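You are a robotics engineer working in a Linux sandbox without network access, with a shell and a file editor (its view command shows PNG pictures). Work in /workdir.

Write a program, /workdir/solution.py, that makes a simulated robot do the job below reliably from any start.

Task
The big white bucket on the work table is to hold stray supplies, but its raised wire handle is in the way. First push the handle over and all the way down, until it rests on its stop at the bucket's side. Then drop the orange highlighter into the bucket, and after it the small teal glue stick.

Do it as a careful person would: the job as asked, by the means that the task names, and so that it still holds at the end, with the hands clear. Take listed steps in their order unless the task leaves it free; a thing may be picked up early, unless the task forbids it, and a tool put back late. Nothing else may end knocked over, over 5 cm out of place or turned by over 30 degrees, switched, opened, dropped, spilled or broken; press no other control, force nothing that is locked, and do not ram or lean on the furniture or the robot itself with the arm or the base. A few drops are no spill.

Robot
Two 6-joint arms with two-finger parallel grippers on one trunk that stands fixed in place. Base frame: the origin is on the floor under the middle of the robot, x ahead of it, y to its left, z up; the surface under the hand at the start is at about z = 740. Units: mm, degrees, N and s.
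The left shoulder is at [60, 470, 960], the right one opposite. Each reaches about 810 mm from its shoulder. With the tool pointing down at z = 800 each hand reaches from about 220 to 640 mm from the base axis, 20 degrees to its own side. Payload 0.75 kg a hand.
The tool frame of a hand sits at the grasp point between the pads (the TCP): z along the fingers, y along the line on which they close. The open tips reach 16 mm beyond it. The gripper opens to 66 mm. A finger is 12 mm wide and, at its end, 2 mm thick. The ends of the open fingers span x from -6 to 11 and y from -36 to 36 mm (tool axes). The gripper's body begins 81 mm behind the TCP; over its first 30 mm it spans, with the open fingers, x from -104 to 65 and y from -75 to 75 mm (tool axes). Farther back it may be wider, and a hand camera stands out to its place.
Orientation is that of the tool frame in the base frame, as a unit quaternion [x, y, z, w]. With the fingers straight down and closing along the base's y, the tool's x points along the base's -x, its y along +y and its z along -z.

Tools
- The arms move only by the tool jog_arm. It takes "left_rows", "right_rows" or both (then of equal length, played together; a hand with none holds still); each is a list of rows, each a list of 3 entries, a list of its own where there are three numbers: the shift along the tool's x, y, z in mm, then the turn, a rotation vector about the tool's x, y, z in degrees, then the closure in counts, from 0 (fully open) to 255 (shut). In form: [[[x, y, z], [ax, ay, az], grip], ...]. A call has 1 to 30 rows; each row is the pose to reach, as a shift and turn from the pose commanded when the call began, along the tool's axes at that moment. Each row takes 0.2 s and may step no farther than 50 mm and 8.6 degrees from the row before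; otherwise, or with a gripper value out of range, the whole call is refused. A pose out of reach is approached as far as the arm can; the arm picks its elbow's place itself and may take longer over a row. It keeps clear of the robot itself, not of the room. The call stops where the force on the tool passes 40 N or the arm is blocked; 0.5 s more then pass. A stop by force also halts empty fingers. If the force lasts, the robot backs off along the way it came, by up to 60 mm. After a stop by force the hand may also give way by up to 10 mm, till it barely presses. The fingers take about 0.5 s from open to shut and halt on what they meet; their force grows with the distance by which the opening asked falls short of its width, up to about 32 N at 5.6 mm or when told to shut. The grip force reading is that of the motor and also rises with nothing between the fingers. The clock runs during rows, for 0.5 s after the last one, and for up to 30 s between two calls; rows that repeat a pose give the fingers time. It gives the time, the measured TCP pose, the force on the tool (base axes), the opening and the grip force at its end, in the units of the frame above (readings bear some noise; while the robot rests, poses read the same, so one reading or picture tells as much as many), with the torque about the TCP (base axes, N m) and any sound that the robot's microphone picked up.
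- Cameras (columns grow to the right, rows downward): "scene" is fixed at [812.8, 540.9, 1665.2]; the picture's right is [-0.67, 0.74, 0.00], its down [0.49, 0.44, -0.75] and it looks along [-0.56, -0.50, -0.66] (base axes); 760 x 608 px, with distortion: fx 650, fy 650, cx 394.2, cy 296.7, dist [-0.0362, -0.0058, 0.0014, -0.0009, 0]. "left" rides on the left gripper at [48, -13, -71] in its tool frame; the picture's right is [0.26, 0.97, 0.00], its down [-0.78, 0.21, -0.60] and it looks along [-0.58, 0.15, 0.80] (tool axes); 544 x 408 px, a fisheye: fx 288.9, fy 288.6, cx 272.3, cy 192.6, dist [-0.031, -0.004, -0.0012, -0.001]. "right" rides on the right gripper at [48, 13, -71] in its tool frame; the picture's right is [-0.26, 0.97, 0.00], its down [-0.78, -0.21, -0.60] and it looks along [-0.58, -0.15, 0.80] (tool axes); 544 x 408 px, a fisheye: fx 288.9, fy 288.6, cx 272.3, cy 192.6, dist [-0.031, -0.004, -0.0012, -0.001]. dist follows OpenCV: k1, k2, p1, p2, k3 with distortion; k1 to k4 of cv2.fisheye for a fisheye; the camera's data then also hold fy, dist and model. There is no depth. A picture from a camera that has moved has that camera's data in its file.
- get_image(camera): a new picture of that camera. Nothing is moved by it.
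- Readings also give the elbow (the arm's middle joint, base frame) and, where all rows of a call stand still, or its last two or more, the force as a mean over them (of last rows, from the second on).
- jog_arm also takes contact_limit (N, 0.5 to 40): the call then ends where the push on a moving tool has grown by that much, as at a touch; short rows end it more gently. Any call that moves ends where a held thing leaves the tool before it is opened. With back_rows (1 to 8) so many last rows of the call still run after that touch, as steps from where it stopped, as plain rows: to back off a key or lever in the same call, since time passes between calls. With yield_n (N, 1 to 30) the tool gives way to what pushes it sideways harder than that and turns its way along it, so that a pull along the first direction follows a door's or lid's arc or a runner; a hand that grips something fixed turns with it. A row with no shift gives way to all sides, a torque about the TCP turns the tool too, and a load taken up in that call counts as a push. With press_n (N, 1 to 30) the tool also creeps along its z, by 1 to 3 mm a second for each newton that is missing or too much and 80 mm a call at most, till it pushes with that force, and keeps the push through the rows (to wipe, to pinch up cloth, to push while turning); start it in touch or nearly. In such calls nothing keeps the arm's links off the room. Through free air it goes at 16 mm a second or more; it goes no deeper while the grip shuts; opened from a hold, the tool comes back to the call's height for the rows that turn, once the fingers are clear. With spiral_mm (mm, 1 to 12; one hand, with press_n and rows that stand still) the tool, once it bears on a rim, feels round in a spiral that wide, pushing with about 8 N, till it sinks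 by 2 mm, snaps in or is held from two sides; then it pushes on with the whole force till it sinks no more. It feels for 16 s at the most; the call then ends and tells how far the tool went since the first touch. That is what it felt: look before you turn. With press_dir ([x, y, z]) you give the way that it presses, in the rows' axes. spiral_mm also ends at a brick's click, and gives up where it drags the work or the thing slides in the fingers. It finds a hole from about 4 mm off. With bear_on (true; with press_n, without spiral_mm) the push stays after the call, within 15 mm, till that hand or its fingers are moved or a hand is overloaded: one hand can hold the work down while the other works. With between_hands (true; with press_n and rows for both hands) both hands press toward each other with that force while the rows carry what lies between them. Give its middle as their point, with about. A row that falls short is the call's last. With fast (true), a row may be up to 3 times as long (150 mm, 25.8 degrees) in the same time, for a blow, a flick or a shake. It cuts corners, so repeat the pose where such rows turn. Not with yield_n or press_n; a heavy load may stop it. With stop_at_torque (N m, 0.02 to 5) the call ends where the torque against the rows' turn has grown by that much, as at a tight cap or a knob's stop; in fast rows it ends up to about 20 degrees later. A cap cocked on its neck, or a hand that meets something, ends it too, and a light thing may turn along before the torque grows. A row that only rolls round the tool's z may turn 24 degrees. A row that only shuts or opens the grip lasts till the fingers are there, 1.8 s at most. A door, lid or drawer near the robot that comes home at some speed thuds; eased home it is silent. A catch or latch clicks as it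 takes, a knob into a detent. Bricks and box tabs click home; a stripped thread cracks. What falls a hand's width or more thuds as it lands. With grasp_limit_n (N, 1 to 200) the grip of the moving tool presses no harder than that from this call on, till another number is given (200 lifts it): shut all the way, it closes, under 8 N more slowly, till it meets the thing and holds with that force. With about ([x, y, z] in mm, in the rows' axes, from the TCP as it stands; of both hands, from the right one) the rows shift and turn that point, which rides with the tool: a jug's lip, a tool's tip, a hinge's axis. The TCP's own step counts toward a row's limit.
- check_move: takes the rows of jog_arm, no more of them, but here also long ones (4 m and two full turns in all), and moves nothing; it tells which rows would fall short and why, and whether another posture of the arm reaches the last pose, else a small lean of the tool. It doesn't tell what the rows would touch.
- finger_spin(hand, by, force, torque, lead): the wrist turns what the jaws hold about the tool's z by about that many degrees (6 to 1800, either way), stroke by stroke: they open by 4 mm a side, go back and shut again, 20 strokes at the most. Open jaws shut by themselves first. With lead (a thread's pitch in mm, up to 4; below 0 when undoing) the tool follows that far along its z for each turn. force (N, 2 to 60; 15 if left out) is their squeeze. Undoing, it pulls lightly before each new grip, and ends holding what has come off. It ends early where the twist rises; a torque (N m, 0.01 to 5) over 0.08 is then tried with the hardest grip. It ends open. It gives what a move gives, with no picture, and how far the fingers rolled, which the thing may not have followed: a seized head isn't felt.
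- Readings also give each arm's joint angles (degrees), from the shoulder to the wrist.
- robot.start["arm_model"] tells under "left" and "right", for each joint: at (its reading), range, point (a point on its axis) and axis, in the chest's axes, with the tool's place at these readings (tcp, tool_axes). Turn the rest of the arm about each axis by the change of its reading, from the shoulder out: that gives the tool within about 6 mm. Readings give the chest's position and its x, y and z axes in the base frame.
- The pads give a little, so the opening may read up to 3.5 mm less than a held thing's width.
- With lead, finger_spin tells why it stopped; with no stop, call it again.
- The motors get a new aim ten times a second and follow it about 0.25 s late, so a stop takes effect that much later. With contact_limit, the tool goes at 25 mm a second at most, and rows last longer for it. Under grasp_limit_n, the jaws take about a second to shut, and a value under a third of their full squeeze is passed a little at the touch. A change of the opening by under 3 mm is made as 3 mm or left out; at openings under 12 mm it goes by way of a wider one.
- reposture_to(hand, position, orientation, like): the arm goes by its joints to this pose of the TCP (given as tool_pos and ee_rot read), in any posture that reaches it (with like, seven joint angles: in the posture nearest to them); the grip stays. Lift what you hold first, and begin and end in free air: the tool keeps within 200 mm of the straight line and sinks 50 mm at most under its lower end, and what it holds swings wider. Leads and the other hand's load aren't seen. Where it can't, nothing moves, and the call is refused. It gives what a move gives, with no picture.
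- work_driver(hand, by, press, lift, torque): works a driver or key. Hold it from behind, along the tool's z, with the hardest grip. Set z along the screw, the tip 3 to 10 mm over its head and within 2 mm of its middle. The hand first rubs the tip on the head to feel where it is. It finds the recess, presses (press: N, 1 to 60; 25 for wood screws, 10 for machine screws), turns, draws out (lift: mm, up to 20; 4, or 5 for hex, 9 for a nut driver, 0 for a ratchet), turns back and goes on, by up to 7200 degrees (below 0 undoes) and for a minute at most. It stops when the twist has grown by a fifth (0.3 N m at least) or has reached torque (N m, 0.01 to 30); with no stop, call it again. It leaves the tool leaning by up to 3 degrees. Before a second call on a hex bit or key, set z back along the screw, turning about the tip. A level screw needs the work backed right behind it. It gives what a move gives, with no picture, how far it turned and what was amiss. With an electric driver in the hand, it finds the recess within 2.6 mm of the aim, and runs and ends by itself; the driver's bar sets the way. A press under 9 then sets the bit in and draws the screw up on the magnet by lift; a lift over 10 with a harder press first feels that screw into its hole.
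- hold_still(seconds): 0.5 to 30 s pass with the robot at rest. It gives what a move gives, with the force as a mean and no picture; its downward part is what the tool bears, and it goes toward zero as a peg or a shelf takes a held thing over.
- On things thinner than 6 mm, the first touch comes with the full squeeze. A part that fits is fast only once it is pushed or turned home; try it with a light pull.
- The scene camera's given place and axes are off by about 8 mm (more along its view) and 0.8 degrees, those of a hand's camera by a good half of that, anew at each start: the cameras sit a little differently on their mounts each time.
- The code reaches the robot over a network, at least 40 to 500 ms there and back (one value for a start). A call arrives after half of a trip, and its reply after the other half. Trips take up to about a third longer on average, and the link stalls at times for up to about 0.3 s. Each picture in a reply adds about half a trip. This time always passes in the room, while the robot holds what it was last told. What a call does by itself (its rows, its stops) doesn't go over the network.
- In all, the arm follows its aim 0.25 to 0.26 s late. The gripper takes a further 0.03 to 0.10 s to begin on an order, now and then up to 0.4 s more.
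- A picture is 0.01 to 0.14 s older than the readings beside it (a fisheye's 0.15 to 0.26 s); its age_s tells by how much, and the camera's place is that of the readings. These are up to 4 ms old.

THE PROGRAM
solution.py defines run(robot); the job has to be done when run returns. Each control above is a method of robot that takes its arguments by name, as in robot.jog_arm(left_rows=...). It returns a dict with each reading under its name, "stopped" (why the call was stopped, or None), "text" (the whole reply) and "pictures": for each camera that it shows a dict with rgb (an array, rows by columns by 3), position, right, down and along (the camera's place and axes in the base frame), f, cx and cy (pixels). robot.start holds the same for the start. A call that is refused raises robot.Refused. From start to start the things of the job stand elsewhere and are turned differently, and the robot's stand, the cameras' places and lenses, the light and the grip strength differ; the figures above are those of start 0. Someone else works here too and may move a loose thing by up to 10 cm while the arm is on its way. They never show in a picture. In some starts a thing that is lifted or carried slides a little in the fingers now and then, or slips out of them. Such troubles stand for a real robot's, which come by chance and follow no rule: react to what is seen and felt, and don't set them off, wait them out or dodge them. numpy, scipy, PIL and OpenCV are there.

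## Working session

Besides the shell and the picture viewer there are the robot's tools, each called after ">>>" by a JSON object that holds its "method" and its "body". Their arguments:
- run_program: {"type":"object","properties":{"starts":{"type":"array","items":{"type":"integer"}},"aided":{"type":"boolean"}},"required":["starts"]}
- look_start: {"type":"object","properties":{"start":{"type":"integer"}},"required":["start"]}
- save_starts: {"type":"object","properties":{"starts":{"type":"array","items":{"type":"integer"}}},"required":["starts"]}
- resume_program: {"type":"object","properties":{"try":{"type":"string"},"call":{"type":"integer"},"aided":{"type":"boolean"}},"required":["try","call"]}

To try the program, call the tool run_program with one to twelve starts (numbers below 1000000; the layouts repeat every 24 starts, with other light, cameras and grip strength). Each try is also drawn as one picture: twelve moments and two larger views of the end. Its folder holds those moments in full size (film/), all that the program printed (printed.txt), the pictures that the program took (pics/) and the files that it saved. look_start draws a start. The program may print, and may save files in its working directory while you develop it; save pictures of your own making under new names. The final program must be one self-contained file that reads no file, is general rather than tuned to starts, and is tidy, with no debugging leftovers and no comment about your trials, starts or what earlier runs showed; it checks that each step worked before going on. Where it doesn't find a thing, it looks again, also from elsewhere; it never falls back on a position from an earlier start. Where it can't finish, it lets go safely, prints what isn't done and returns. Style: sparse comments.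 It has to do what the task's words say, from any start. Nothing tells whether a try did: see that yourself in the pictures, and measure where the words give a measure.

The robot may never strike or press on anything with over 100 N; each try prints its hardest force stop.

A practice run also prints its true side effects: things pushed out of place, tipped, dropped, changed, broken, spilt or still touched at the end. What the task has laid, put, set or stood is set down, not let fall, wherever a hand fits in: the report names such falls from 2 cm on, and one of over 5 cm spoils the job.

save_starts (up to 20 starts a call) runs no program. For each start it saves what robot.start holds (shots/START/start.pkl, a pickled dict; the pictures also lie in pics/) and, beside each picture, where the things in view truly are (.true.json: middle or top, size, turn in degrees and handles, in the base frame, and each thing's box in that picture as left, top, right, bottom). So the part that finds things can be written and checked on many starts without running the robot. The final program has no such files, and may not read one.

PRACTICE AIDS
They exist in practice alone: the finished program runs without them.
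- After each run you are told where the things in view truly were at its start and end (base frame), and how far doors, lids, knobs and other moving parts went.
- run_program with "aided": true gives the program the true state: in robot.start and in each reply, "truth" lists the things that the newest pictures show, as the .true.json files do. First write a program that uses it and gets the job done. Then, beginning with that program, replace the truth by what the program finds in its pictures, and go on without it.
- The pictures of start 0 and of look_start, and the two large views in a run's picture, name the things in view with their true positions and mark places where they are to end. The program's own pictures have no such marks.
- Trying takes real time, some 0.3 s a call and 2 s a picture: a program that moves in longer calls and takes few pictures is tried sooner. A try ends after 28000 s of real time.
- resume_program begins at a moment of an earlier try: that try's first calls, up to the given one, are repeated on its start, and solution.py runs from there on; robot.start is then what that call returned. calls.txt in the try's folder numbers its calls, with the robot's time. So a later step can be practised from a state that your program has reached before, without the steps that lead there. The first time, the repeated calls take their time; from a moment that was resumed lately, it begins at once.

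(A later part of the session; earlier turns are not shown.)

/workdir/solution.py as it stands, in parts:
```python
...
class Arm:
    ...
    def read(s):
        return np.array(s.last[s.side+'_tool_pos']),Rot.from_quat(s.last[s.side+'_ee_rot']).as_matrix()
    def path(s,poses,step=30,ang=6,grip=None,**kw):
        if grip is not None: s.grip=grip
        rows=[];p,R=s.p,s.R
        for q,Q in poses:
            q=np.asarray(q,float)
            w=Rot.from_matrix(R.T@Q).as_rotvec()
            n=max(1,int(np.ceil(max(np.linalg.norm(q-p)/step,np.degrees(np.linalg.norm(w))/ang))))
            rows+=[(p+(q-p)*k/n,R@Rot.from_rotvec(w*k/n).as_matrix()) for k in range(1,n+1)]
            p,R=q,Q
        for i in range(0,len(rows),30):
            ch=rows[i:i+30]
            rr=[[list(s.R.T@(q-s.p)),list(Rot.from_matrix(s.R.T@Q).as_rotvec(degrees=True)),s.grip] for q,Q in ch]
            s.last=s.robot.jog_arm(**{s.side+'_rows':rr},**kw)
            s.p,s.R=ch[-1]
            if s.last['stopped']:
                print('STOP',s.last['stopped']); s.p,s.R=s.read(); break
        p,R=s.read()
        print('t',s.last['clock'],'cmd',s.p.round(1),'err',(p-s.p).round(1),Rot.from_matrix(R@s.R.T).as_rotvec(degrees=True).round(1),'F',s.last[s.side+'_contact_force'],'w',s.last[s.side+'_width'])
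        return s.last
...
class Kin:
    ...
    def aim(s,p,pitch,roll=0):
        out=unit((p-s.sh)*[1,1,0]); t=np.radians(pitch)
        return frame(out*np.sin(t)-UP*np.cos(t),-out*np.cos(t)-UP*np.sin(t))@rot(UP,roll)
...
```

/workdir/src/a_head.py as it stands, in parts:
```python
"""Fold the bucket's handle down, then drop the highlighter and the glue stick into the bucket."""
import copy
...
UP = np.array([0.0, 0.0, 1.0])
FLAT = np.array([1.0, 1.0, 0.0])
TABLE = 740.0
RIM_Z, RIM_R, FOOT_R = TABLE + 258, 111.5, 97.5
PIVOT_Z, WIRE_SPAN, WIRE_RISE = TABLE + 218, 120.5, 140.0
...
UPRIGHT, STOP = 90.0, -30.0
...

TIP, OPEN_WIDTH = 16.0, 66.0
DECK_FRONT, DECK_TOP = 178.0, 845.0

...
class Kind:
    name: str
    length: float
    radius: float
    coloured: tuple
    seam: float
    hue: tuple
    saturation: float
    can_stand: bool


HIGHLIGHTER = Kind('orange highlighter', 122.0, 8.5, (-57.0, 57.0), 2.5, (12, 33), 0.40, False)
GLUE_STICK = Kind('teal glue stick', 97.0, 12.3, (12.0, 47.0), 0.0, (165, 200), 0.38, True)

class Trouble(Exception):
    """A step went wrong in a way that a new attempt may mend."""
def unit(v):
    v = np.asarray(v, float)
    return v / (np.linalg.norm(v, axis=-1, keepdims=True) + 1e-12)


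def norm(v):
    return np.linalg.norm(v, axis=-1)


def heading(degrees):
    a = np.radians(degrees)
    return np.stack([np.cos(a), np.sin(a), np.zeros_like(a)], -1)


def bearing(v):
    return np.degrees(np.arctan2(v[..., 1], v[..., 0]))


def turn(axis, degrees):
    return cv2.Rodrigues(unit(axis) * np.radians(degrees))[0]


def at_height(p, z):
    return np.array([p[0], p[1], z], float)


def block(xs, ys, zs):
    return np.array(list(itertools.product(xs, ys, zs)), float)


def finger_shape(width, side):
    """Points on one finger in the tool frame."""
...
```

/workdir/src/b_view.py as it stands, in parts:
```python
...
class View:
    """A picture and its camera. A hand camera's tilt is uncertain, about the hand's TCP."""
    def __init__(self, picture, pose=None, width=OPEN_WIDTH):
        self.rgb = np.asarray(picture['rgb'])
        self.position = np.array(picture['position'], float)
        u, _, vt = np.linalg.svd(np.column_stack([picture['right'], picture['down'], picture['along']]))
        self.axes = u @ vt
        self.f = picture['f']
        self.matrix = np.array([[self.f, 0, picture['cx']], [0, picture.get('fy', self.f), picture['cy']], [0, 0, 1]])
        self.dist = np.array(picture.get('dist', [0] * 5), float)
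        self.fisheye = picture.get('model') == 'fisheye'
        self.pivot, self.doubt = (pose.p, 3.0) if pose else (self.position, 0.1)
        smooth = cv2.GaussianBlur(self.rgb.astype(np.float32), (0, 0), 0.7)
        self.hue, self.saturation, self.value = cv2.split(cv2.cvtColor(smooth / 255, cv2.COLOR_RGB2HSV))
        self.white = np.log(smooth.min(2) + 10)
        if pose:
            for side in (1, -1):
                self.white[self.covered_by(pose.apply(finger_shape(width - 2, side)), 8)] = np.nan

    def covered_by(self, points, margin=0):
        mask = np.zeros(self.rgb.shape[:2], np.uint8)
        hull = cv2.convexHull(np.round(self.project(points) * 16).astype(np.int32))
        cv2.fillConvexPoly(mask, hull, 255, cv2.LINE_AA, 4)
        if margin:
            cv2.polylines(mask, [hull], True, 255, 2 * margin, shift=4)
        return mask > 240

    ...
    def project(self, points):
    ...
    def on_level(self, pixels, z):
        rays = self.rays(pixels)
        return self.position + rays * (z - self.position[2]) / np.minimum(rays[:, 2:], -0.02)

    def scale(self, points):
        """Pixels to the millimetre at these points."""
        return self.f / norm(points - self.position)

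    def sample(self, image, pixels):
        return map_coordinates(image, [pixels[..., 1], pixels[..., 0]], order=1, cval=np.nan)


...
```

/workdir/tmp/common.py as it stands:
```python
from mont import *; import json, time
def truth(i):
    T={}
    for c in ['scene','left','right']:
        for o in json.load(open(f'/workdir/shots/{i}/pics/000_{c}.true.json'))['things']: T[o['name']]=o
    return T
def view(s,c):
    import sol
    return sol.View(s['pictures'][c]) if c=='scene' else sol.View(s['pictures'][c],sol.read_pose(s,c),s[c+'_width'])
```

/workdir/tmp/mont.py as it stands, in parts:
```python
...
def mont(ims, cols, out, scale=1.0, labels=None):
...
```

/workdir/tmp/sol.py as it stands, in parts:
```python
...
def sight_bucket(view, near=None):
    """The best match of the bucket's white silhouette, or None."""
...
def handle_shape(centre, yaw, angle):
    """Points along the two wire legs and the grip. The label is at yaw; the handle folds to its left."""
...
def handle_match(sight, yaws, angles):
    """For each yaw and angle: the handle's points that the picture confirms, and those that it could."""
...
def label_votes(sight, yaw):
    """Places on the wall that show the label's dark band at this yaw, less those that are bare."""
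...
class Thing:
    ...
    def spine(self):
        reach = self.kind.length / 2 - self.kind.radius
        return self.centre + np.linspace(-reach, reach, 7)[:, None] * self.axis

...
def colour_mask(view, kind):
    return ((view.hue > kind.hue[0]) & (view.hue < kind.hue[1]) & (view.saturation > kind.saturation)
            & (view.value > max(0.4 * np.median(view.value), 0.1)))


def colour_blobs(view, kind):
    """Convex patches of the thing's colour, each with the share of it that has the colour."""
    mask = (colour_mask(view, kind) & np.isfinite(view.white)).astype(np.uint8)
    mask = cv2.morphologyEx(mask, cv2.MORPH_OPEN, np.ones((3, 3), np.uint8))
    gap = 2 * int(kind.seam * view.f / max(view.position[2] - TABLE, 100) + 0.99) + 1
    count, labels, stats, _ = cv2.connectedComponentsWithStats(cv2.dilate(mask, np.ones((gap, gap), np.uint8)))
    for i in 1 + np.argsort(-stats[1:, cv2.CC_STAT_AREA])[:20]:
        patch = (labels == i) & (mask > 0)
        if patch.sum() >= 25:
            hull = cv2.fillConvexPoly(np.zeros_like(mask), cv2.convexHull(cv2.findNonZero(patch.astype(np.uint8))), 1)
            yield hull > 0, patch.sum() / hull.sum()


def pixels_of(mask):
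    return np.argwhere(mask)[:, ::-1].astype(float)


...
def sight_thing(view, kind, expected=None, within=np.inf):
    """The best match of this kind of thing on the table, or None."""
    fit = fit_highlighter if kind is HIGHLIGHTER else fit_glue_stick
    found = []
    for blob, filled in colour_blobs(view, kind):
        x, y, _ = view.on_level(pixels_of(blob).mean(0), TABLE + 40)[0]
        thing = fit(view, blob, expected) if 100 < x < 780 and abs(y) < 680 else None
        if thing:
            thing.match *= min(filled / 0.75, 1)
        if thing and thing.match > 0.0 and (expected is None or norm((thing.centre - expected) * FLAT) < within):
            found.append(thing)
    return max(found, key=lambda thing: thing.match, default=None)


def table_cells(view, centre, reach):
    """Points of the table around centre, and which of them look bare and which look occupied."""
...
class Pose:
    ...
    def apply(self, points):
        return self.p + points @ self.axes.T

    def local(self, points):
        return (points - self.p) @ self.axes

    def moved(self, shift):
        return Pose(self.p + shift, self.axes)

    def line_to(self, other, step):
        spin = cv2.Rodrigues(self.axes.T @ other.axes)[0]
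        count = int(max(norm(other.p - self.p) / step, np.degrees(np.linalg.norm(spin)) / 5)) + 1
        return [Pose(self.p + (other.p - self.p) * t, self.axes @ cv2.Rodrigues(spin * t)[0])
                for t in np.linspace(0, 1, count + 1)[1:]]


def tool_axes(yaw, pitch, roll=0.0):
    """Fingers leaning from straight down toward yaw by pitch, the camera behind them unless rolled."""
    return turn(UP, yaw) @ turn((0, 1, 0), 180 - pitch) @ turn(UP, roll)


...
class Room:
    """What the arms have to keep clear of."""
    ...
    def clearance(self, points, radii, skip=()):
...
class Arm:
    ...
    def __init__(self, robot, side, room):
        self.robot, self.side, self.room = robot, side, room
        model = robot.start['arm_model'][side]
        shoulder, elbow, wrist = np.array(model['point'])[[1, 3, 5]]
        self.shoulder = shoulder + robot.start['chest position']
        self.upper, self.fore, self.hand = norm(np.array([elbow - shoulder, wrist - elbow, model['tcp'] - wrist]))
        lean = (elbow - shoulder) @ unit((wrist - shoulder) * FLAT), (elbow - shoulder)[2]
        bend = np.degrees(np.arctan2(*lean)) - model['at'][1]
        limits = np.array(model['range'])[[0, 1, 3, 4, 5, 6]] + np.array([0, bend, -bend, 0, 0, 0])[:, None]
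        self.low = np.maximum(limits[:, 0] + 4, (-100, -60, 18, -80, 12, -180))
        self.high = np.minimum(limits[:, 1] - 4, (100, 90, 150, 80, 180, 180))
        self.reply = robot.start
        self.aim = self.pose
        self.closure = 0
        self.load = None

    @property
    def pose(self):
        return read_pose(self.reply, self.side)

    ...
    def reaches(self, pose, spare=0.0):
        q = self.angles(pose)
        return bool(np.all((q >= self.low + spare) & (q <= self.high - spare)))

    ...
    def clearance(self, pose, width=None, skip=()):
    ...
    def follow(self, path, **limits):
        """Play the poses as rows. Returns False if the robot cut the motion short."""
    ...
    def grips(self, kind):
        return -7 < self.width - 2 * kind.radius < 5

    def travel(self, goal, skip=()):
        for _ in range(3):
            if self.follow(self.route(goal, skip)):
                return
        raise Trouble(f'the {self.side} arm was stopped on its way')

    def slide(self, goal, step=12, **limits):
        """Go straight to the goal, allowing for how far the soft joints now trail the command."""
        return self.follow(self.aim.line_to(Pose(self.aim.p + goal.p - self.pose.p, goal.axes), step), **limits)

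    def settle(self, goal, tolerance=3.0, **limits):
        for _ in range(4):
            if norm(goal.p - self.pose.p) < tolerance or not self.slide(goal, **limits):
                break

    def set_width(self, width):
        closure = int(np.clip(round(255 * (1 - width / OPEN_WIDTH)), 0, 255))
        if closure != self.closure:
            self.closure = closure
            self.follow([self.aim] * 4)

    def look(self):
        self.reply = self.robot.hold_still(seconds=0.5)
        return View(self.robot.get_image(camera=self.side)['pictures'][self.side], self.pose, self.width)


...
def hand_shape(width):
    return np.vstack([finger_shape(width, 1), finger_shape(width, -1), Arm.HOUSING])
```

View /workdir/tmp/z.png

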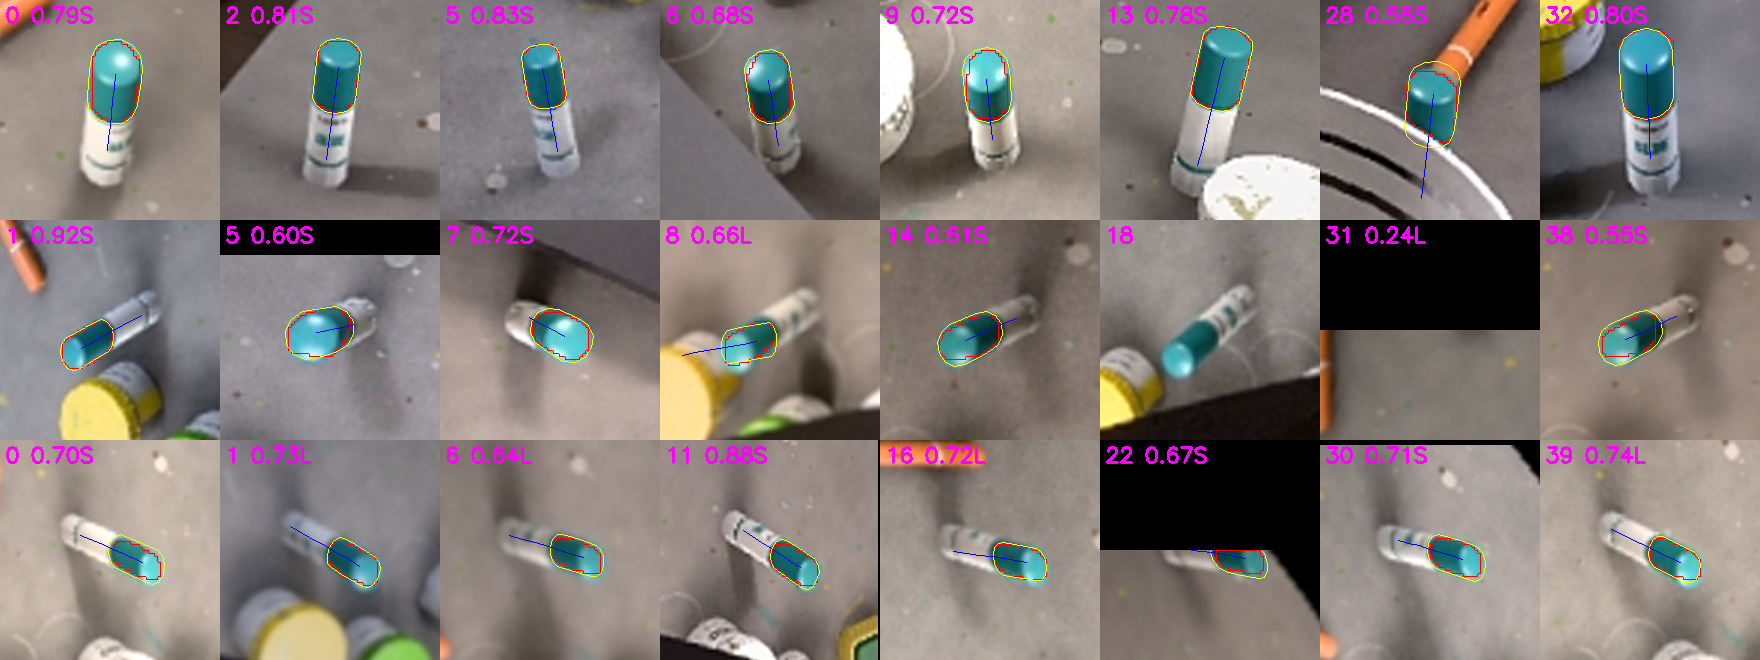

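```bash
cd /workdir; python3 - <<'E'
p='src/d_things.py'; s=open(p).read()
s=s.replace("& (view.value > max(0.4 * np.median(view.value), 0.1)))","& (view.value > 0.1))")
s=s.replace("(colour_mask(view, kind) & np.isfinite(view.white)).astype","(colour_mask(view, kind) & (view.value > kind.brightness * view.tone) & np.isfinite(view.white)).astype")
s=s.replace("thing.match > 0.0","thing.match > 0.35")
s+='''def shows_inside(view, kind, centre):
    """Whether the picture shows the thing's colour on the bucket's floor."""
    pixels = pixels_of(colour_mask(view, kind))
    if not len(pixels):
        return False
    inside = ((norm((view.on_level(pixels, RIM_Z) - centre) * FLAT) < RIM_R)
              & (norm((view.on_level(pixels, TABLE + 15) - centre) * FLAT) < FOOT_R + 45))
    area = inside.sum() / view.scale(at_height(centre, TABLE)) ** 2
    return area > 0.25 * np.ptp(kind.coloured) * 2 * kind.radius


'''
open(p,'w').write(s)
p='src/a_head.py'; s=open(p).read()
s=s.replace("    saturation: float\n","    saturation: float\n    brightness: float\n").replace("0.40, False","0.40, 0.8, False").replace("0.38, True","0.38, 0.25, True")
open(p,'w').write(s)
p='src/b_view.py'; s=open(p).read()
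s=s.replace('''        if pose:
            for side in (1, -1):
                self.white[self.covered_by(pose.apply(finger_shape(width - 2, side)), 8)] = np.nan
''','''        grey = self.value[(self.saturation < 0.3) & (self.value > 0.25)]
        self.tone = np.percentile(grey, 35) if grey.size else 0.4
        if pose:
            for side in (1, -1):
                finger = pose.apply(finger_shape(width, side))
                for i in range(0, len(finger) - 4, 4):
                    self.white[self.covered_by(finger[i:i + 8], 6)] = np.nan
''')
open(p,'w').write(s)
p='src/e_arm.py'; s=open(p).read()
s=s.replace('''        self.load = None

''','''        self.load = None
        self.first_pose = self.pose
        self.first_view = View(robot.start['pictures'][side], self.pose, self.width)

''',1)
s=s.replace('''    def look(self):''','''    def sees(self, pose, points):
        """Which points the hand camera would show from that pose, with the fingers open."""
        view = self.first_view
        pixels = view.project(self.first_pose.apply(pose.local(points)))
        spread = pixels[..., None, :] + 12 * heading(np.arange(0, 360, 90.0))[:, :2]
        return np.isfinite(view.sample(view.white, spread)).all(-1) & (norm(pixels - view.matrix[:2, 2]) < 250)

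    def camera_at(self, pose):
        return pose.apply(self.first_pose.local(self.first_view.position))

    def look(self):''')
s=s.replace('''+ 12]
''','''+ 12,
                norm(points * FLAT) - MAST_R]
''')
open(p,'w').write(s)
p='src/a_head.py'; s=open(p).read()
s=s.replace("DECK_FRONT, DECK_TOP = 178.0, 845.0","DECK_FRONT, DECK_TOP, MAST_R = 178.0, 845.0, 50.0")
open(p,'w').write(s)
E
cat > src/f_job.py <<'E'
# ---------------------------------------------------------------- the job

def best_of(options):
    """The choice with the highest score among (score, choice) pairs, or None."""
    return max(options, key=lambda option: option[0], default=(None, None))[1]


class Job:
    def __init__(self, robot):
        self.robot = robot
        self.room = Room()
        self.right, self.left = self.arms = [Arm(robot, side, self.room) for side in ('right', 'left')]
        self.scene_bias = None
        self.done = []

    def scene(self):
        return View(self.robot.get_image(camera='scene')['pictures']['scene'])

    def other(self, arm):
        return self.left if arm is self.right else self.right

    def park(self, arm):
        home = Pose(at_height(arm.shoulder + (230, 0, 0), 1160), tool_axes(0, 0))
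        if norm(arm.aim.p - home.p) > 30:
            arm.travel(home)
        arm.set_width(OPEN_WIDTH)

    def take_turn(self, arm):
        """Clear the other arm out of this arm's way."""
        self.park(self.other(arm))

    def look_from(self, arm, pose):
        self.take_turn(arm)
        arm.travel(pose)
        arm.set_width(OPEN_WIDTH)
        return arm.look()

    # ---- the bucket and its handle

    def side_viewpoints(self, centre, arms):
        """Arm, pose and direction of view for pictures of the whole bucket."""
        for arm, direction in itertools.product(arms, range(-80, 81, 10)):
            aside = bearing(arm.first_pose.axes.T @ arm.first_view.axes[:, 2] * (-1, 1, 0))
            pose = Pose(at_height(centre, 1150) - 290 * heading(direction), tool_axes(direction - aside * 0.7, 17))
            if abs(pose.p[1]) < 520 and pose.p[0] > 110 and arm.reaches(pose, 3) and arm.clearance(pose) > 50:
                yield arm, pose, direction

    def search_bucket(self, arms):
        spots = [] if self.room.bucket is None else [self.room.bucket]
        for spot in spots + [np.array([480.0, y, 0]) for y in (-200, 100, -400)]:
            for arm in arms:
                pose = best_of((-abs(direction - arm.facing(spot)), pose)
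                               for _, pose, direction in self.side_viewpoints(spot, [arm]))
                sight = pose and sight_bucket(self.look_from(arm, pose))
                if sight:
                    return sight
        raise Trouble('the bucket was not found')

    def study_bucket(self):
        """Find the bucket and the yaw of its label, which tells the side that the handle folds to."""
        overview = sight_bucket(self.scene())
        sights = [overview or self.search_bucket(self.arms)]
        yaws, used = np.arange(0, 180, 2.0), []
        while True:
            centre = np.average([s.centre for s in sights], 0, [s.support ** 2 for s in sights])
            found, seen = np.sum([handle_match(sight, yaws, UPRIGHT) for sight in sights], 0)
            yaw = yaws[found.argmax()]
            votes = sum(label_votes(sight, yaw) - label_votes(sight, yaw + 180) for sight in sights)
            self.room.bucket = centre
            self.room.handle = handle_shape(centre, yaw, UPRIGHT).reshape(-1, 3)
            sure = len(sights) > 1 and abs(votes) >= 16 and found.max() > 0.5 * seen[found.argmax()]
            if sure or len(used) == 4:
                break
            arm, pose, direction = best_of(
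                (abs(np.cos(np.radians(direction - yaw))) - 0.3 * (arm is self.left)
                 - sum(abs(direction - earlier) < 30 for earlier in used), (arm, pose, direction))
                for arm, pose, direction in self.side_viewpoints(centre, self.arms))
            used.append(direction)
            sight = sight_bucket(self.look_from(arm, pose), centre)
            if sight and norm(sight.centre - centre) > 70:
                overview = sight_bucket(self.scene())
                sights = [overview] if overview else []
            if sight:
                sights.append(sight)
        self.scene_bias = centre - overview.centre if overview else None
        return yaw if votes >= 0 else yaw + 180

    def follow_bucket(self, busy):
        """Look whether the bucket is still in its place. Returns True if it has moved."""
        sight = sight_bucket(self.scene(), self.room.bucket) if self.scene_bias is not None else None
        if sight and norm(sight.centre + self.scene_bias - self.room.bucket) < 25:
            return False
        return sight is not None

    def handle_angle(self, yaw):
        """The handle's angle above level, from the scene camera and a hand camera."""
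        sights = [self.search_bucket(self.arms), sight_bucket(self.scene(), self.room.bucket)]
        angles = np.arange(STOP, UPRIGHT + 1, 5)
        found, seen = np.sum([handle_match(sight, yaw, angles) for sight in sights if sight], 0)
        share = found / np.maximum(seen, 30)
        note('angles', share.round(2), seen)
        raised = np.where(angles > 20, share, 0)
        return angles[raised.argmax()] if raised.max() > 0.55 else STOP

    def plan_push(self, yaw):
        """An arm with the start and end of a level sweep through the upright handle."""
        centre, axis, forward = self.room.bucket, heading(yaw), heading(yaw + 90)
        options = []
        for arm, aside, run_up, pitch in itertools.product(
                self.arms, (0, 30, -30, 60, -60), (90, 70, 50), range(20, 71, 10)):
            contact = at_height(centre + aside * axis, PIVOT_Z + np.sqrt(WIRE_RISE ** 2 - (1.15 * aside) ** 2) - 22)
            for swivel in (0, 20, -20):
                axes = tool_axes(arm.facing(contact) + swivel, pitch)
                start, end = Pose(contact - run_up * forward, axes), Pose(contact + 55 * forward, axes)
                if not (arm.reaches(start, 2) and arm.reaches(end, 2) and arm.raised(start, 1150)):
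                    continue
                gap = min(arm.clearance(start, 0), arm.clearance(end, 0, ['handle']))
                cost = 0.2 * abs(aside) + 0.05 * (pitch + abs(swivel)) + 5 * (arm is self.left)
                options.append((min(gap, 50) - cost, (arm, start, end)))
        if not options:
            raise Trouble('the handle is out of reach')
        return best_of(options)

    def fold_handle(self):
        yaw = self.study_bucket()
        arm, start, end = self.plan_push(yaw)
        note('push', arm.side, self.room.bucket, yaw, start.p, arm.clearance(start, 0))
        self.take_turn(arm)
        arm.set_width(0)
        arm.travel(arm.raised(start, 1150))
        if self.follow_bucket(arm):
            raise Trouble('the bucket has moved')
        arm.travel(start)
        arm.settle(start, 6)
        arm.slide(end, 8)
        self.room.handle = None
        arm.follow(arm.aim.line_to(arm.raised(end, 1150) or end, 20))
        if self.handle_angle(yaw) != STOP:
            raise Trouble('the handle is still up')
        return True

    # ---- finding and taking a thing

    def overhead_pose(self, arm, spot):
        """A high pose from which the hand camera shows the table around the spot."""
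        cells = at_height(spot, TABLE) + block(*[np.linspace(-150, 150, 5)] * 2, (0,))
        options = []
        for back, z, pitch in itertools.product((60, 130, 200), (1050, 1130), (0, 10)):
            pose = Pose(at_height(spot, z) - back * heading(arm.facing(spot)), tool_axes(arm.facing(spot), pitch))
            if arm.reaches(pose, 3) and arm.clearance(pose) > 35:
                options.append((arm.sees(pose, cells).mean() - back / 1000, pose))
        return best_of(options)

    def find(self, kind):
        """Look for the thing with the scene camera, then with the hands over the table."""
        last = self.room.things.pop(kind, None)
        thing = sight_thing(self.scene(), kind)
        spots = [last.centre] if last else []
        spots += [np.array([x, y, 0.0]) for x, y in ((350, 150), (330, -150), (350, 400), (560, 150), (400, -420), (600, -200))]
        for spot in spots:
            if thing:
                break
            arm = self.left if spot[1] > 0 else self.right
            pose = self.overhead_pose(arm, spot)
            thing = pose and sight_thing(self.look_from(arm, pose), kind)
        if thing:
            self.room.things[kind] = thing
        return thing

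    def grasp_pose(self, thing, grasp):
        yaw, pitch, lean, along = grasp
        if thing.standing:
            return Pose(at_height(thing.centre, thing.top - 25), tool_axes(yaw, pitch))
        yaw += (bearing(thing.axis) - yaw + 90) % 180 - 90
        axes = tool_axes(yaw, pitch) @ turn((1, 0, 0), lean)
        sink = (hand_shape(GAPE) @ axes[2]).min()
        return Pose(at_height(thing.centre + along * heading(yaw), TABLE - sink), axes)

    def plan_grasp(self, arm, thing):
        """Yaw, pitch, sideways lean and place along the thing of the best grasp from above, or None."""
        facing = arm.facing(thing.centre)
        if thing.standing:
            grasps = [(facing + yaw, 0, 0, 0) for yaw in range(-120, 121, 20)]
            grasps += [(facing + yaw, pitch, 0, 0) for yaw in (-25, 0, 25) for pitch in (10, 20, 30)]
        else:
            spare = thing.kind.length / 2 - 25
            grasps = itertools.product(bearing(thing.axis) + np.array([0, 180]), (0, 12, -12, 25, -25), (0, 10, -10),
                                       np.linspace(-spare, spare, 5))
        options = []
        for grasp in grasps:
            pose = self.grasp_pose(thing, grasp)
            if arm.reaches(pose, 6) and arm.reaches(pose.moved(90 * UP), 2):
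                gap = min(arm.clearance(pose.moved(z * UP), GAPE, [thing.kind]) for z in (0, 45, 90))
                cost = 0.25 * abs(grasp[1]) + 0.6 * abs(grasp[2]) + 0.15 * abs(grasp[3]) + 0.02 * abs(arm.angles(pose)[5])
                if gap > 5:
                    options.append((min(gap, 35) - cost, grasp))
        return best_of(options)

    def resight(self, arm, thing, within):
        view = arm.look()
        seen = sight_thing(view, thing.kind, thing.centre, within)
        note('resight', thing.kind.name, seen)
        if seen is None:
            raise Trouble(f'the {thing.kind.name} is not where it was seen')
        self.room.things[thing.kind] = seen
        return seen, view

    def note_surroundings(self, view, thing):
        for kind, known in self.room.things.items():
            if kind is not thing.kind:
                self.room.things[kind] = sight_thing(view, kind, known.centre, 130) or known
        cells, _, occupied = table_cells(view, thing.centre, 150)
        for known in self.room.things.values():
            body = known.spine()
            shadow = view.on_level(view.project(np.vstack([body, 2 * body[[0, -1]] - body[[1, -2]]])), TABLE)
            occupied &= cdist(cells.reshape(-1, 3), shadow).min(1).reshape(occupied.shape) > 3 * known.kind.radius
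        self.room.clutter = cells[occupied][::3]

    def pick(self, arm, thing):
        kind = thing.kind
        self.take_turn(arm)
        arm.set_width(OPEN_WIDTH)
        pose = self.grasp_pose(thing, self.plan_grasp(arm, thing))
        lookouts = (Pose(at_height(pose.p, z) + back * unit(pose.axes[:, 0] * FLAT), pose.axes)
                    for z, back in ((TABLE + 210, 50), (TABLE + 190, 25), (TABLE + 170, 0)))
        arm.travel(next((p for p in lookouts if arm.reaches(p, 2) and arm.clearance(p) > 25), pose.moved(90 * UP)))
        thing, view = self.resight(arm, thing, 170)
        self.note_surroundings(view, thing)
        grasp = self.plan_grasp(arm, thing)
        note('grasp', arm.side, grasp, len(self.room.clutter))
        if grasp is None:
            raise Trouble(f'the {arm.side} hand cannot get at the {kind.name}')

        def above():
            pose = self.grasp_pose(thing, grasp)
            return Pose(at_height(pose.p, thing.top + TIP + 30), pose.axes)

        arm.travel(above(), [kind])
        standing = thing.standing
        for _ in range(3):
            arm.settle(above(), 4)
            thing, _ = self.resight(arm, thing, 60)
            if thing.standing != standing:
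                raise Trouble(f'the {kind.name} lies otherwise than it seemed')
            if norm((above().p - arm.pose.p) * FLAT) < 8:
                break
        arm.set_width(OPEN_WIDTH if standing else GAPE)
        pose = self.grasp_pose(thing, grasp)
        arm.slide(pose, 8)
        arm.settle(pose, 3)
        note('down', pose.p, arm.pose.p, arm.reply[arm.side + '_contact_force'])
        if arm.pose.p[2] > pose.p[2] + 8:
            raise Trouble(f'something keeps the fingers from the {kind.name}')
        thing, _ = self.resight(arm, thing, 30)
        note('offset', arm.pose.local(self.grasp_pose(thing, grasp).p))
        arm.set_width(0)
        note('width', arm.width)
        if not arm.grips(kind):
            raise Trouble(f'the fingers missed the {kind.name}')
        held = arm.pose
        arm.load = Thing(kind, held.local(thing.centre), thing.axis @ held.axes)
        del self.room.things[kind]
        arm.follow(arm.aim.line_to(pose.moved(70 * UP), 15))
        self.room.clutter = np.zeros((0, 3))
        return held

    # ---- putting it away

    def drop_pose(self, arm, load):
        """A pose that holds the load low in the bucket's mouth, or None."""
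        centre = self.room.bucket
        facing = arm.facing(centre)
        options = []
        for pitch, roll, short, z in itertools.product(range(0, 61, 10), (0, 45, -45), (0, 25), (-25, 0, 25, 45)):
            axes = tool_axes(facing, pitch, roll)
            middle = at_height(centre - short * heading(facing), 0)
            pose = Pose(at_height(middle - axes @ load.centre, RIM_Z + z), axes)
            if arm.reaches(pose, 3) and arm.raised(pose, RIM_Z + 70):
                gap = arm.clearance(pose, OPEN_WIDTH)
                if gap > 22 and norm((pose.apply(load.spine()) - centre) * FLAT).max() < RIM_R - 45:
                    options.append((min(gap, 35) - 0.2 * z - 0.1 * pitch - 0.4 * short - 0.05 * abs(roll), pose))
        return best_of(options)

    def drop(self, arm, pose):
        self.take_turn(arm)
        lowest = (pose.apply(arm.load.spine())[:, 2] - pose.p[2]).min()
        arm.travel(arm.raised(pose, RIM_Z + 45 - min(lowest, -TIP)) or arm.raised(pose, RIM_Z + 70))
        if self.follow_bucket(arm):
            note('BUCKET MOVED')
        arm.travel(pose)
        arm.settle(pose, 8)
        arm.load = None
        arm.set_width(GAPE)
        note('dropped', arm.reply['text'].splitlines()[-3:])

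    def set_down_between(self, arm, held):
        """Stand or lay the load on a bare spot of the table from which the other arm can take it."""
        taker, load = self.other(arm), arm.load
        cells, bare, _ = table_cells(self.scene(), (350, 0), 300)
        space = cv2.distanceTransform(bare.astype(np.uint8), cv2.DIST_L2, 3) * 5
        spots = [(min(room, 110) - 0.1 * norm(cell[:2] - (340, 0)), cell)
                 for cell, room in zip(cells[::4, ::4].reshape(-1, 3), space[::4, ::4].flat) if cell[0] > DECK_FRONT + 90]
        for _, spot in sorted(spots, key=lambda option: -option[0]):
            for swivel in (0, 45, -45, 90, -90):
                axes = turn(UP, arm.facing(spot) - arm.facing(held.p) + swivel) @ held.axes
                pose = Pose(at_height(spot - axes @ load.centre, held.p[2]), axes)
                thing = Thing(load.kind, pose.apply(load.centre), axes @ load.axis)
                if not (arm.reaches(pose, 6) and arm.reaches(pose.moved(90 * UP), 2)):
                    continue
                if arm.clearance(pose, OPEN_WIDTH) > 45 and norm(spot - taker.shoulder) < 640 and self.plan_grasp(taker, thing):
                    arm.travel(pose.moved(60 * UP))
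                    arm.slide(pose.moved(10 * UP), 10)
                    arm.slide(pose.moved(-2 * UP), 4)
                    arm.settle(pose.moved(-1 * UP), 3)
                    note('set down', pose.p, arm.pose.p, arm.reply[arm.side + '_contact_force'])
                    arm.load = None
                    arm.set_width(OPEN_WIDTH if thing.standing else GAPE)
                    arm.follow(arm.aim.line_to(pose.moved(80 * UP), 12))
                    self.room.things[load.kind] = thing
                    self.park(arm)
                    return
        raise Trouble('there is no free spot that both arms reach')

    def in_bucket(self, kind):
        centre = self.room.bucket
        floor = at_height(centre, TABLE + 10) + np.vstack([r * heading(np.arange(0, 360, 30.0)) for r in (45, 85)])
        arm, facing = self.right, self.right.facing(centre)
        options = []
        for pitch, roll, back, aside, z in itertools.product(
                (0, 15, 30, 45), (0, 90, -90, 160, -160), (0, 40), (-40, 0, 40), (1030, 1070)):
            pose = Pose(at_height(centre, z) - back * heading(facing) + aside * heading(facing + 90),
                        tool_axes(facing, pitch, roll))
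            if arm.reaches(pose, 3) and arm.clearance(pose, OPEN_WIDTH) > 30:
                eye = arm.camera_at(pose)
                mouth = floor + (eye - floor) * (RIM_Z - TABLE) / (eye[2] - TABLE)
                shown = arm.sees(pose, floor) & (norm((mouth - centre) * FLAT) < RIM_R - 25)
                options.append((shown.mean() - abs(roll) / 2000, pose))
        note('floor', max(o[0] for o in options))
        return shows_inside(self.look_from(arm, best_of(options)), kind, centre)

    def deliver(self, kind):
        """One round of work on a thing. Returns True once it lies in the bucket."""
        thing = self.find(kind)
        note('found', thing)
        if thing is None:
            if self.in_bucket(kind):
                return True
            raise Trouble(f'the {kind.name} was not found')
        arm = next((arm for arm in self.arms if self.plan_grasp(arm, thing)), None)
        if arm is None:
            raise Trouble(f'the {kind.name} is out of reach')
        held = self.pick(arm, thing)
        pose = self.drop_pose(arm, arm.load)
        if pose is None:
            self.set_down_between(arm, held)
            return False
        self.drop(arm, pose)
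        return self.in_bucket(kind)

    def recover(self):
        for arm in self.arms:
            if arm.pose.p[2] < TABLE + 130:
                arm.load = None
                arm.set_width(GAPE)
                arm.follow(arm.aim.line_to(arm.raised(arm.aim, TABLE + 150) or arm.aim, 15))
        self.room.clutter = np.zeros((0, 3))

    def attempt(self, step, rounds):
        for _ in range(rounds):
            try:
                if step():
                    return True
            except Trouble as trouble:
                print(f'{trouble}; looking again')
                self.recover()
        return False


def run(robot):
    job = Job(robot)
    view = job.scene()
    for kind in (HIGHLIGHTER, GLUE_STICK):
        thing = sight_thing(view, kind)
        if thing:
            job.room.things[kind] = thing
    steps = [('folding the handle down', job.fold_handle, 4),
             ('the highlighter', lambda: job.deliver(HIGHLIGHTER), 8),
             ('the glue stick', lambda: job.deliver(GLUE_STICK), 8)]
    for i, (_, step, rounds) in enumerate(steps):
        if not job.attempt(step, rounds):
            print('Not done: ' + ', '.join(name for name, _, _ in steps[i:]))
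            break
    for arm in job.arms:
        job.park(arm)
E
sed -i 's/^TIP, OPEN_WIDTH = 16.0, 66.0/TIP, OPEN_WIDTH, GAPE = 16.0, 66, 48/' src/a_head.py
cat > dev.py <<'E'


# ======== dev
import pickle, traceback, time as _time
np.set_printoptions(precision=1, suppress=True, linewidth=250)
_LOG = []; _REC = []; _ST = {'clock': 0, 'n': 0, 'truth': {}}
def note(*a):
    _LOG.append(f"[{_ST['n']} {_ST['clock']:.0f}s] " + ' '.join(
        (f'{x.centre} ax {bearing(x.axis):.0f} {"S" if x.standing else "L"} m{x.match:.2f}' + _err(x)) if isinstance(x, Thing)
        else str(np.round(x, 2).tolist()) if isinstance(x, (np.ndarray, float)) or (isinstance(x, tuple) and x and not isinstance(x[0], str)) else str(x) for x in a))
def _err(t):
    o = _ST['truth'].get('highlighter' if t.kind is HIGHLIGHTER else 'glue stick')
    return f" err {t.centre - o['centre']}" if o else ''
class _Spy:
    def __init__(s, robot):
        s.r = robot; s.start = robot.start; s.last = robot.start; s.take(robot.start)
    def take(s, r):
        t = r.get('truth') or []
        for o in (t.get('things', []) if isinstance(t, dict) else t): _ST['truth'][o['name']] = o
    def __getattr__(s, name):
        def call(**kw):
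            r = getattr(s.r, name)(**kw); _ST['n'] += 1; s.take(r)
            if 'clock' in r: s.last = r; _ST['clock'] = r['clock']
            if r.get('stopped'): note('STOPPED', r['stopped'])
            for line in r['text'].splitlines():
                if not line.startswith(('clock', 'left_', 'right_', 'chest', 'taken')) and 'joints allow' not in line and line != r.get('stopped'): note('TEXT', line[:200])
            if name == 'get_image':
                c = kw['camera']; pic = dict(r['pictures'][c]); pic['rgb'] = cv2.imencode('.png', pic['rgb'])[1]
                _REC.append(dict(n=_ST['n'], cam=c, pic=pic, truth=dict(_ST['truth']), read={k: v for k, v in s.last.items() if k.startswith(('left_', 'right_'))}))
            return r
        return call
_run = run
_print = print
def print(*a):
    note('PRINT', *a); _print(*a)
def run(robot):
    t = _time.process_time()
    try:
        _run(_Spy(robot))
    except Exception:
        note(traceback.format_exc()); raise
    finally:
        note('cpu', _time.process_time() - t)
        open('log.txt', 'w').write('\n'.join(_LOG) + '\n'); pickle.dump(_REC, open('rec.pkl', 'wb'))
E
cat > build.sh <<'E'
cd /workdir; cat src/[a-z]_*.py dev.py > tmp/sol.py; cp tmp/sol.py solution.py
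E
sh build.sh; cd tmp; python3 t7.py | cut -c1-500; python3 -c "
from common import *; from sol import *
for i,uv in [(0,(520,245)),(22,(536,265)),(1,(456,172))]: print(view(load(i),'scene').on_level(uv,840))
ims=[]
for i,c in [(0,'left'),(7,'left'),(0,'right'),(16,'right')]:
    V=view(load(i),c); im=V.rgb.copy(); im[np.isnan(V.white),0]=160; ims.append(im)
mont(ims,4,'z.png',0.7)"
```

```text
scene highlighter 0.05 39 [[0.64, 0.85, 0.95], [0.04, 0.56, 2.94]] 12:0.42(3,3)3
scene glue stick 0.1 39 [[0.56, 0.83, 0.94], [0.0, 0.0, 0.0]] 13:0.78(34,-24)S
left highlighter 0.03 33 [[0.57, 0.79, 0.92], [0.01, 3.02, 8.09]] 9:- 15:- 20:- 22:- 28:- 33:0.54(-1,-40)4 39:-
left glue stick 0.05 34 [[0.55, 0.71, 0.92], [0.0, 0.0, 0.0]] 11:- 12:- 18:- 31:- 35:- 36:0.35(524,187)S
right highlighter 0.03 22 [[0.62, 0.8, 0.89], [0.08, 2.51, 4.4]] 2:- 3:- 5:0.43(9,-2)-9 7:- 15:- 17:0.53(13,-76)1 18:- 20:- 21:- 22:- 23:- 24:- 25:0.38(-2,-33)0 26:- 27:- 31:- 32:- 36:0.38(41,-20)-6
right glue stick 0.03 17 [[0.56, 0.75, 0.88], [0.0, 0.0, 0.0]] 1:0.72(22,-5)40 2:- 3:- 5:- 6:0.64(10,12)-53 7:- 8:0.71(-23,48)59 12:- 15:- 16:0.72(14,12)-15 17:- 18:- 20:- 21:- 24:- 25:- 26:- 27:- 29:0.68(16,29)-47 31:- 32:- 36:- 39:0.74(-7,25)-53
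[-59.7  32.1  22.8  -0.2 125.6 -59.8] [ 264.6  119.4 1192.2] [ 264.6  119.4 1192.2] [ 142.   329.9 1219.2] 1.8997000153508914e-12 [-100.  -60.   18.  -80.   12. -171.] [100.   77.2 150.   80.  122.  171. ]
[[-178.1    5.1  840. ]]
[[-195.7   -0.8  840. ]]
[[-227.4   20.2  840. ]]
```

View /workdir/tmp/z.png

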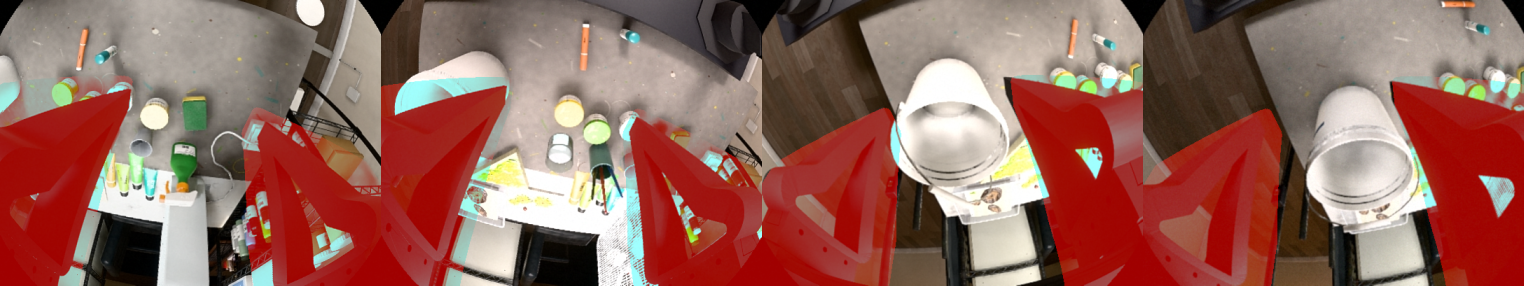

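>>> {"method": "run_program", "body": {"starts": [0], "aided": true}}

```text
start 0: the program ran to its end; ended at 244 s after 133 calls; force stops 0; side effects: none; picture: runs/005_start0/film.png
truly, at the start (base frame, mm): lower bucket bail middle [494.0, -226.0, 1086.0], turned to 120.0 degrees (shut 0.0, open 120.0); highlighter middle [387.0, 173.0, 748.0], turned 169.0 degrees; gesso bucket middle [494.0, -226.0, 869.0], turned -145.0 degrees; glue stick middle [385.0, 270.0, 788.0], turned 166.0 degrees
truly, at the end (base frame, mm): lower bucket bail middle [430.0, -135.0, 894.0], turned to -0.0 degrees (shut 0.0, open 120.0); gesso bucket middle [494.0, -226.0, 869.0], turned -145.0 degrees; glue stick middle [463.0, -230.0, 757.0], turned 110.0 degrees; varnish pot lid middle [545.0, 410.0, 789.0], turned -90.0 degrees
truly, parts that move: lower bucket bail turns from 0 (shut) to 120 (open) degrees: 120 at the start, -0 to 120 on the way, -0 at the end; softbox switch turns from -9 (shut) to 9 (open) degrees: 9 at the start, 9 to 9 on the way, 9 at the end
```

```bash
cd /workdir; cat build.sh; cat dev.py; wc -l src/*.py; ls runs; ls runs/005_start0
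```

```text
cd /workdir; cat src/[a-z]_*.py dev.py > tmp/sol.py; cp tmp/sol.py solution.py


# ======== dev
import pickle, traceback, time as _time
np.set_printoptions(precision=1, suppress=True, linewidth=250)
_LOG = []; _REC = []; _ST = {'clock': 0, 'n': 0, 'truth': {}}
def note(*a):
    _LOG.append(f"[{_ST['n']} {_ST['clock']:.0f}s] " + ' '.join(
        (f'{x.centre} ax {bearing(x.axis):.0f} {"S" if x.standing else "L"} m{x.match:.2f}' + _err(x)) if isinstance(x, Thing)
        else str(np.round(x, 2).tolist()) if isinstance(x, (np.ndarray, float)) or (isinstance(x, tuple) and x and not isinstance(x[0], str)) else str(x) for x in a))
def _err(t):
    o = _ST['truth'].get('highlighter' if t.kind is HIGHLIGHTER else 'glue stick')
    return f" err {t.centre - o['centre']}" if o else ''
class _Spy:
    def __init__(s, robot):
        s.r = robot; s.start = robot.start; s.last = robot.start; s.take(robot.start)
    def take(s, r):
        t = r.get('truth') or []
        for o in (t.get('things', []) if isinstance(t, dict) else t): _ST['truth'][o['name']] = o
    def __getattr__(s, name):
        def call(**kw):
            r = getattr(s.r, name)(**kw); _ST['n'] += 1; s.take(r)
            if 'clock' in r: s.last = r; _ST['clock'] = r['clock']
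            if r.get('stopped'): note('STOPPED', r['stopped'])
            for line in r['text'].splitlines():
                if not line.startswith(('clock', 'left_', 'right_', 'chest', 'taken')) and 'joints allow' not in line and line != r.get('stopped'): note('TEXT', line[:200])
            if name == 'get_image':
                c = kw['camera']; pic = dict(r['pictures'][c]); pic['rgb'] = cv2.imencode('.png', pic['rgb'])[1]
                _REC.append(dict(n=_ST['n'], cam=c, pic=pic, truth=dict(_ST['truth']), read={k: v for k, v in s.last.items() if k.startswith(('left_', 'right_'))}))
            return r
        return call
_run = run
_print = print
def print(*a):
    note('PRINT', *a); _print(*a)
def run(robot):
    t = _time.process_time()
    try:
        _run(_Spy(robot))
    except Exception:
        note(traceback.format_exc()); raise
    finally:
        note('cpu', _time.process_time() - t)
        open('log.txt', 'w').write('\n'.join(_LOG) + '\n'); pickle.dump(_REC, open('rec.pkl', 'wb'))
   87 src/a_head.py
   82 src/b_view.py
  130 src/c_bucket.py
  143 src/d_things.py
  224 src/e_arm.py
  394 src/f_job.py
 1060 total
003_start22
004_start0
004_start11
004_start13
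004_start19
004_start4
004_start8
005_start0
calls.txt
film
film.png
log.txt
pics
printed.txt
rec.pkl
solution.py
```

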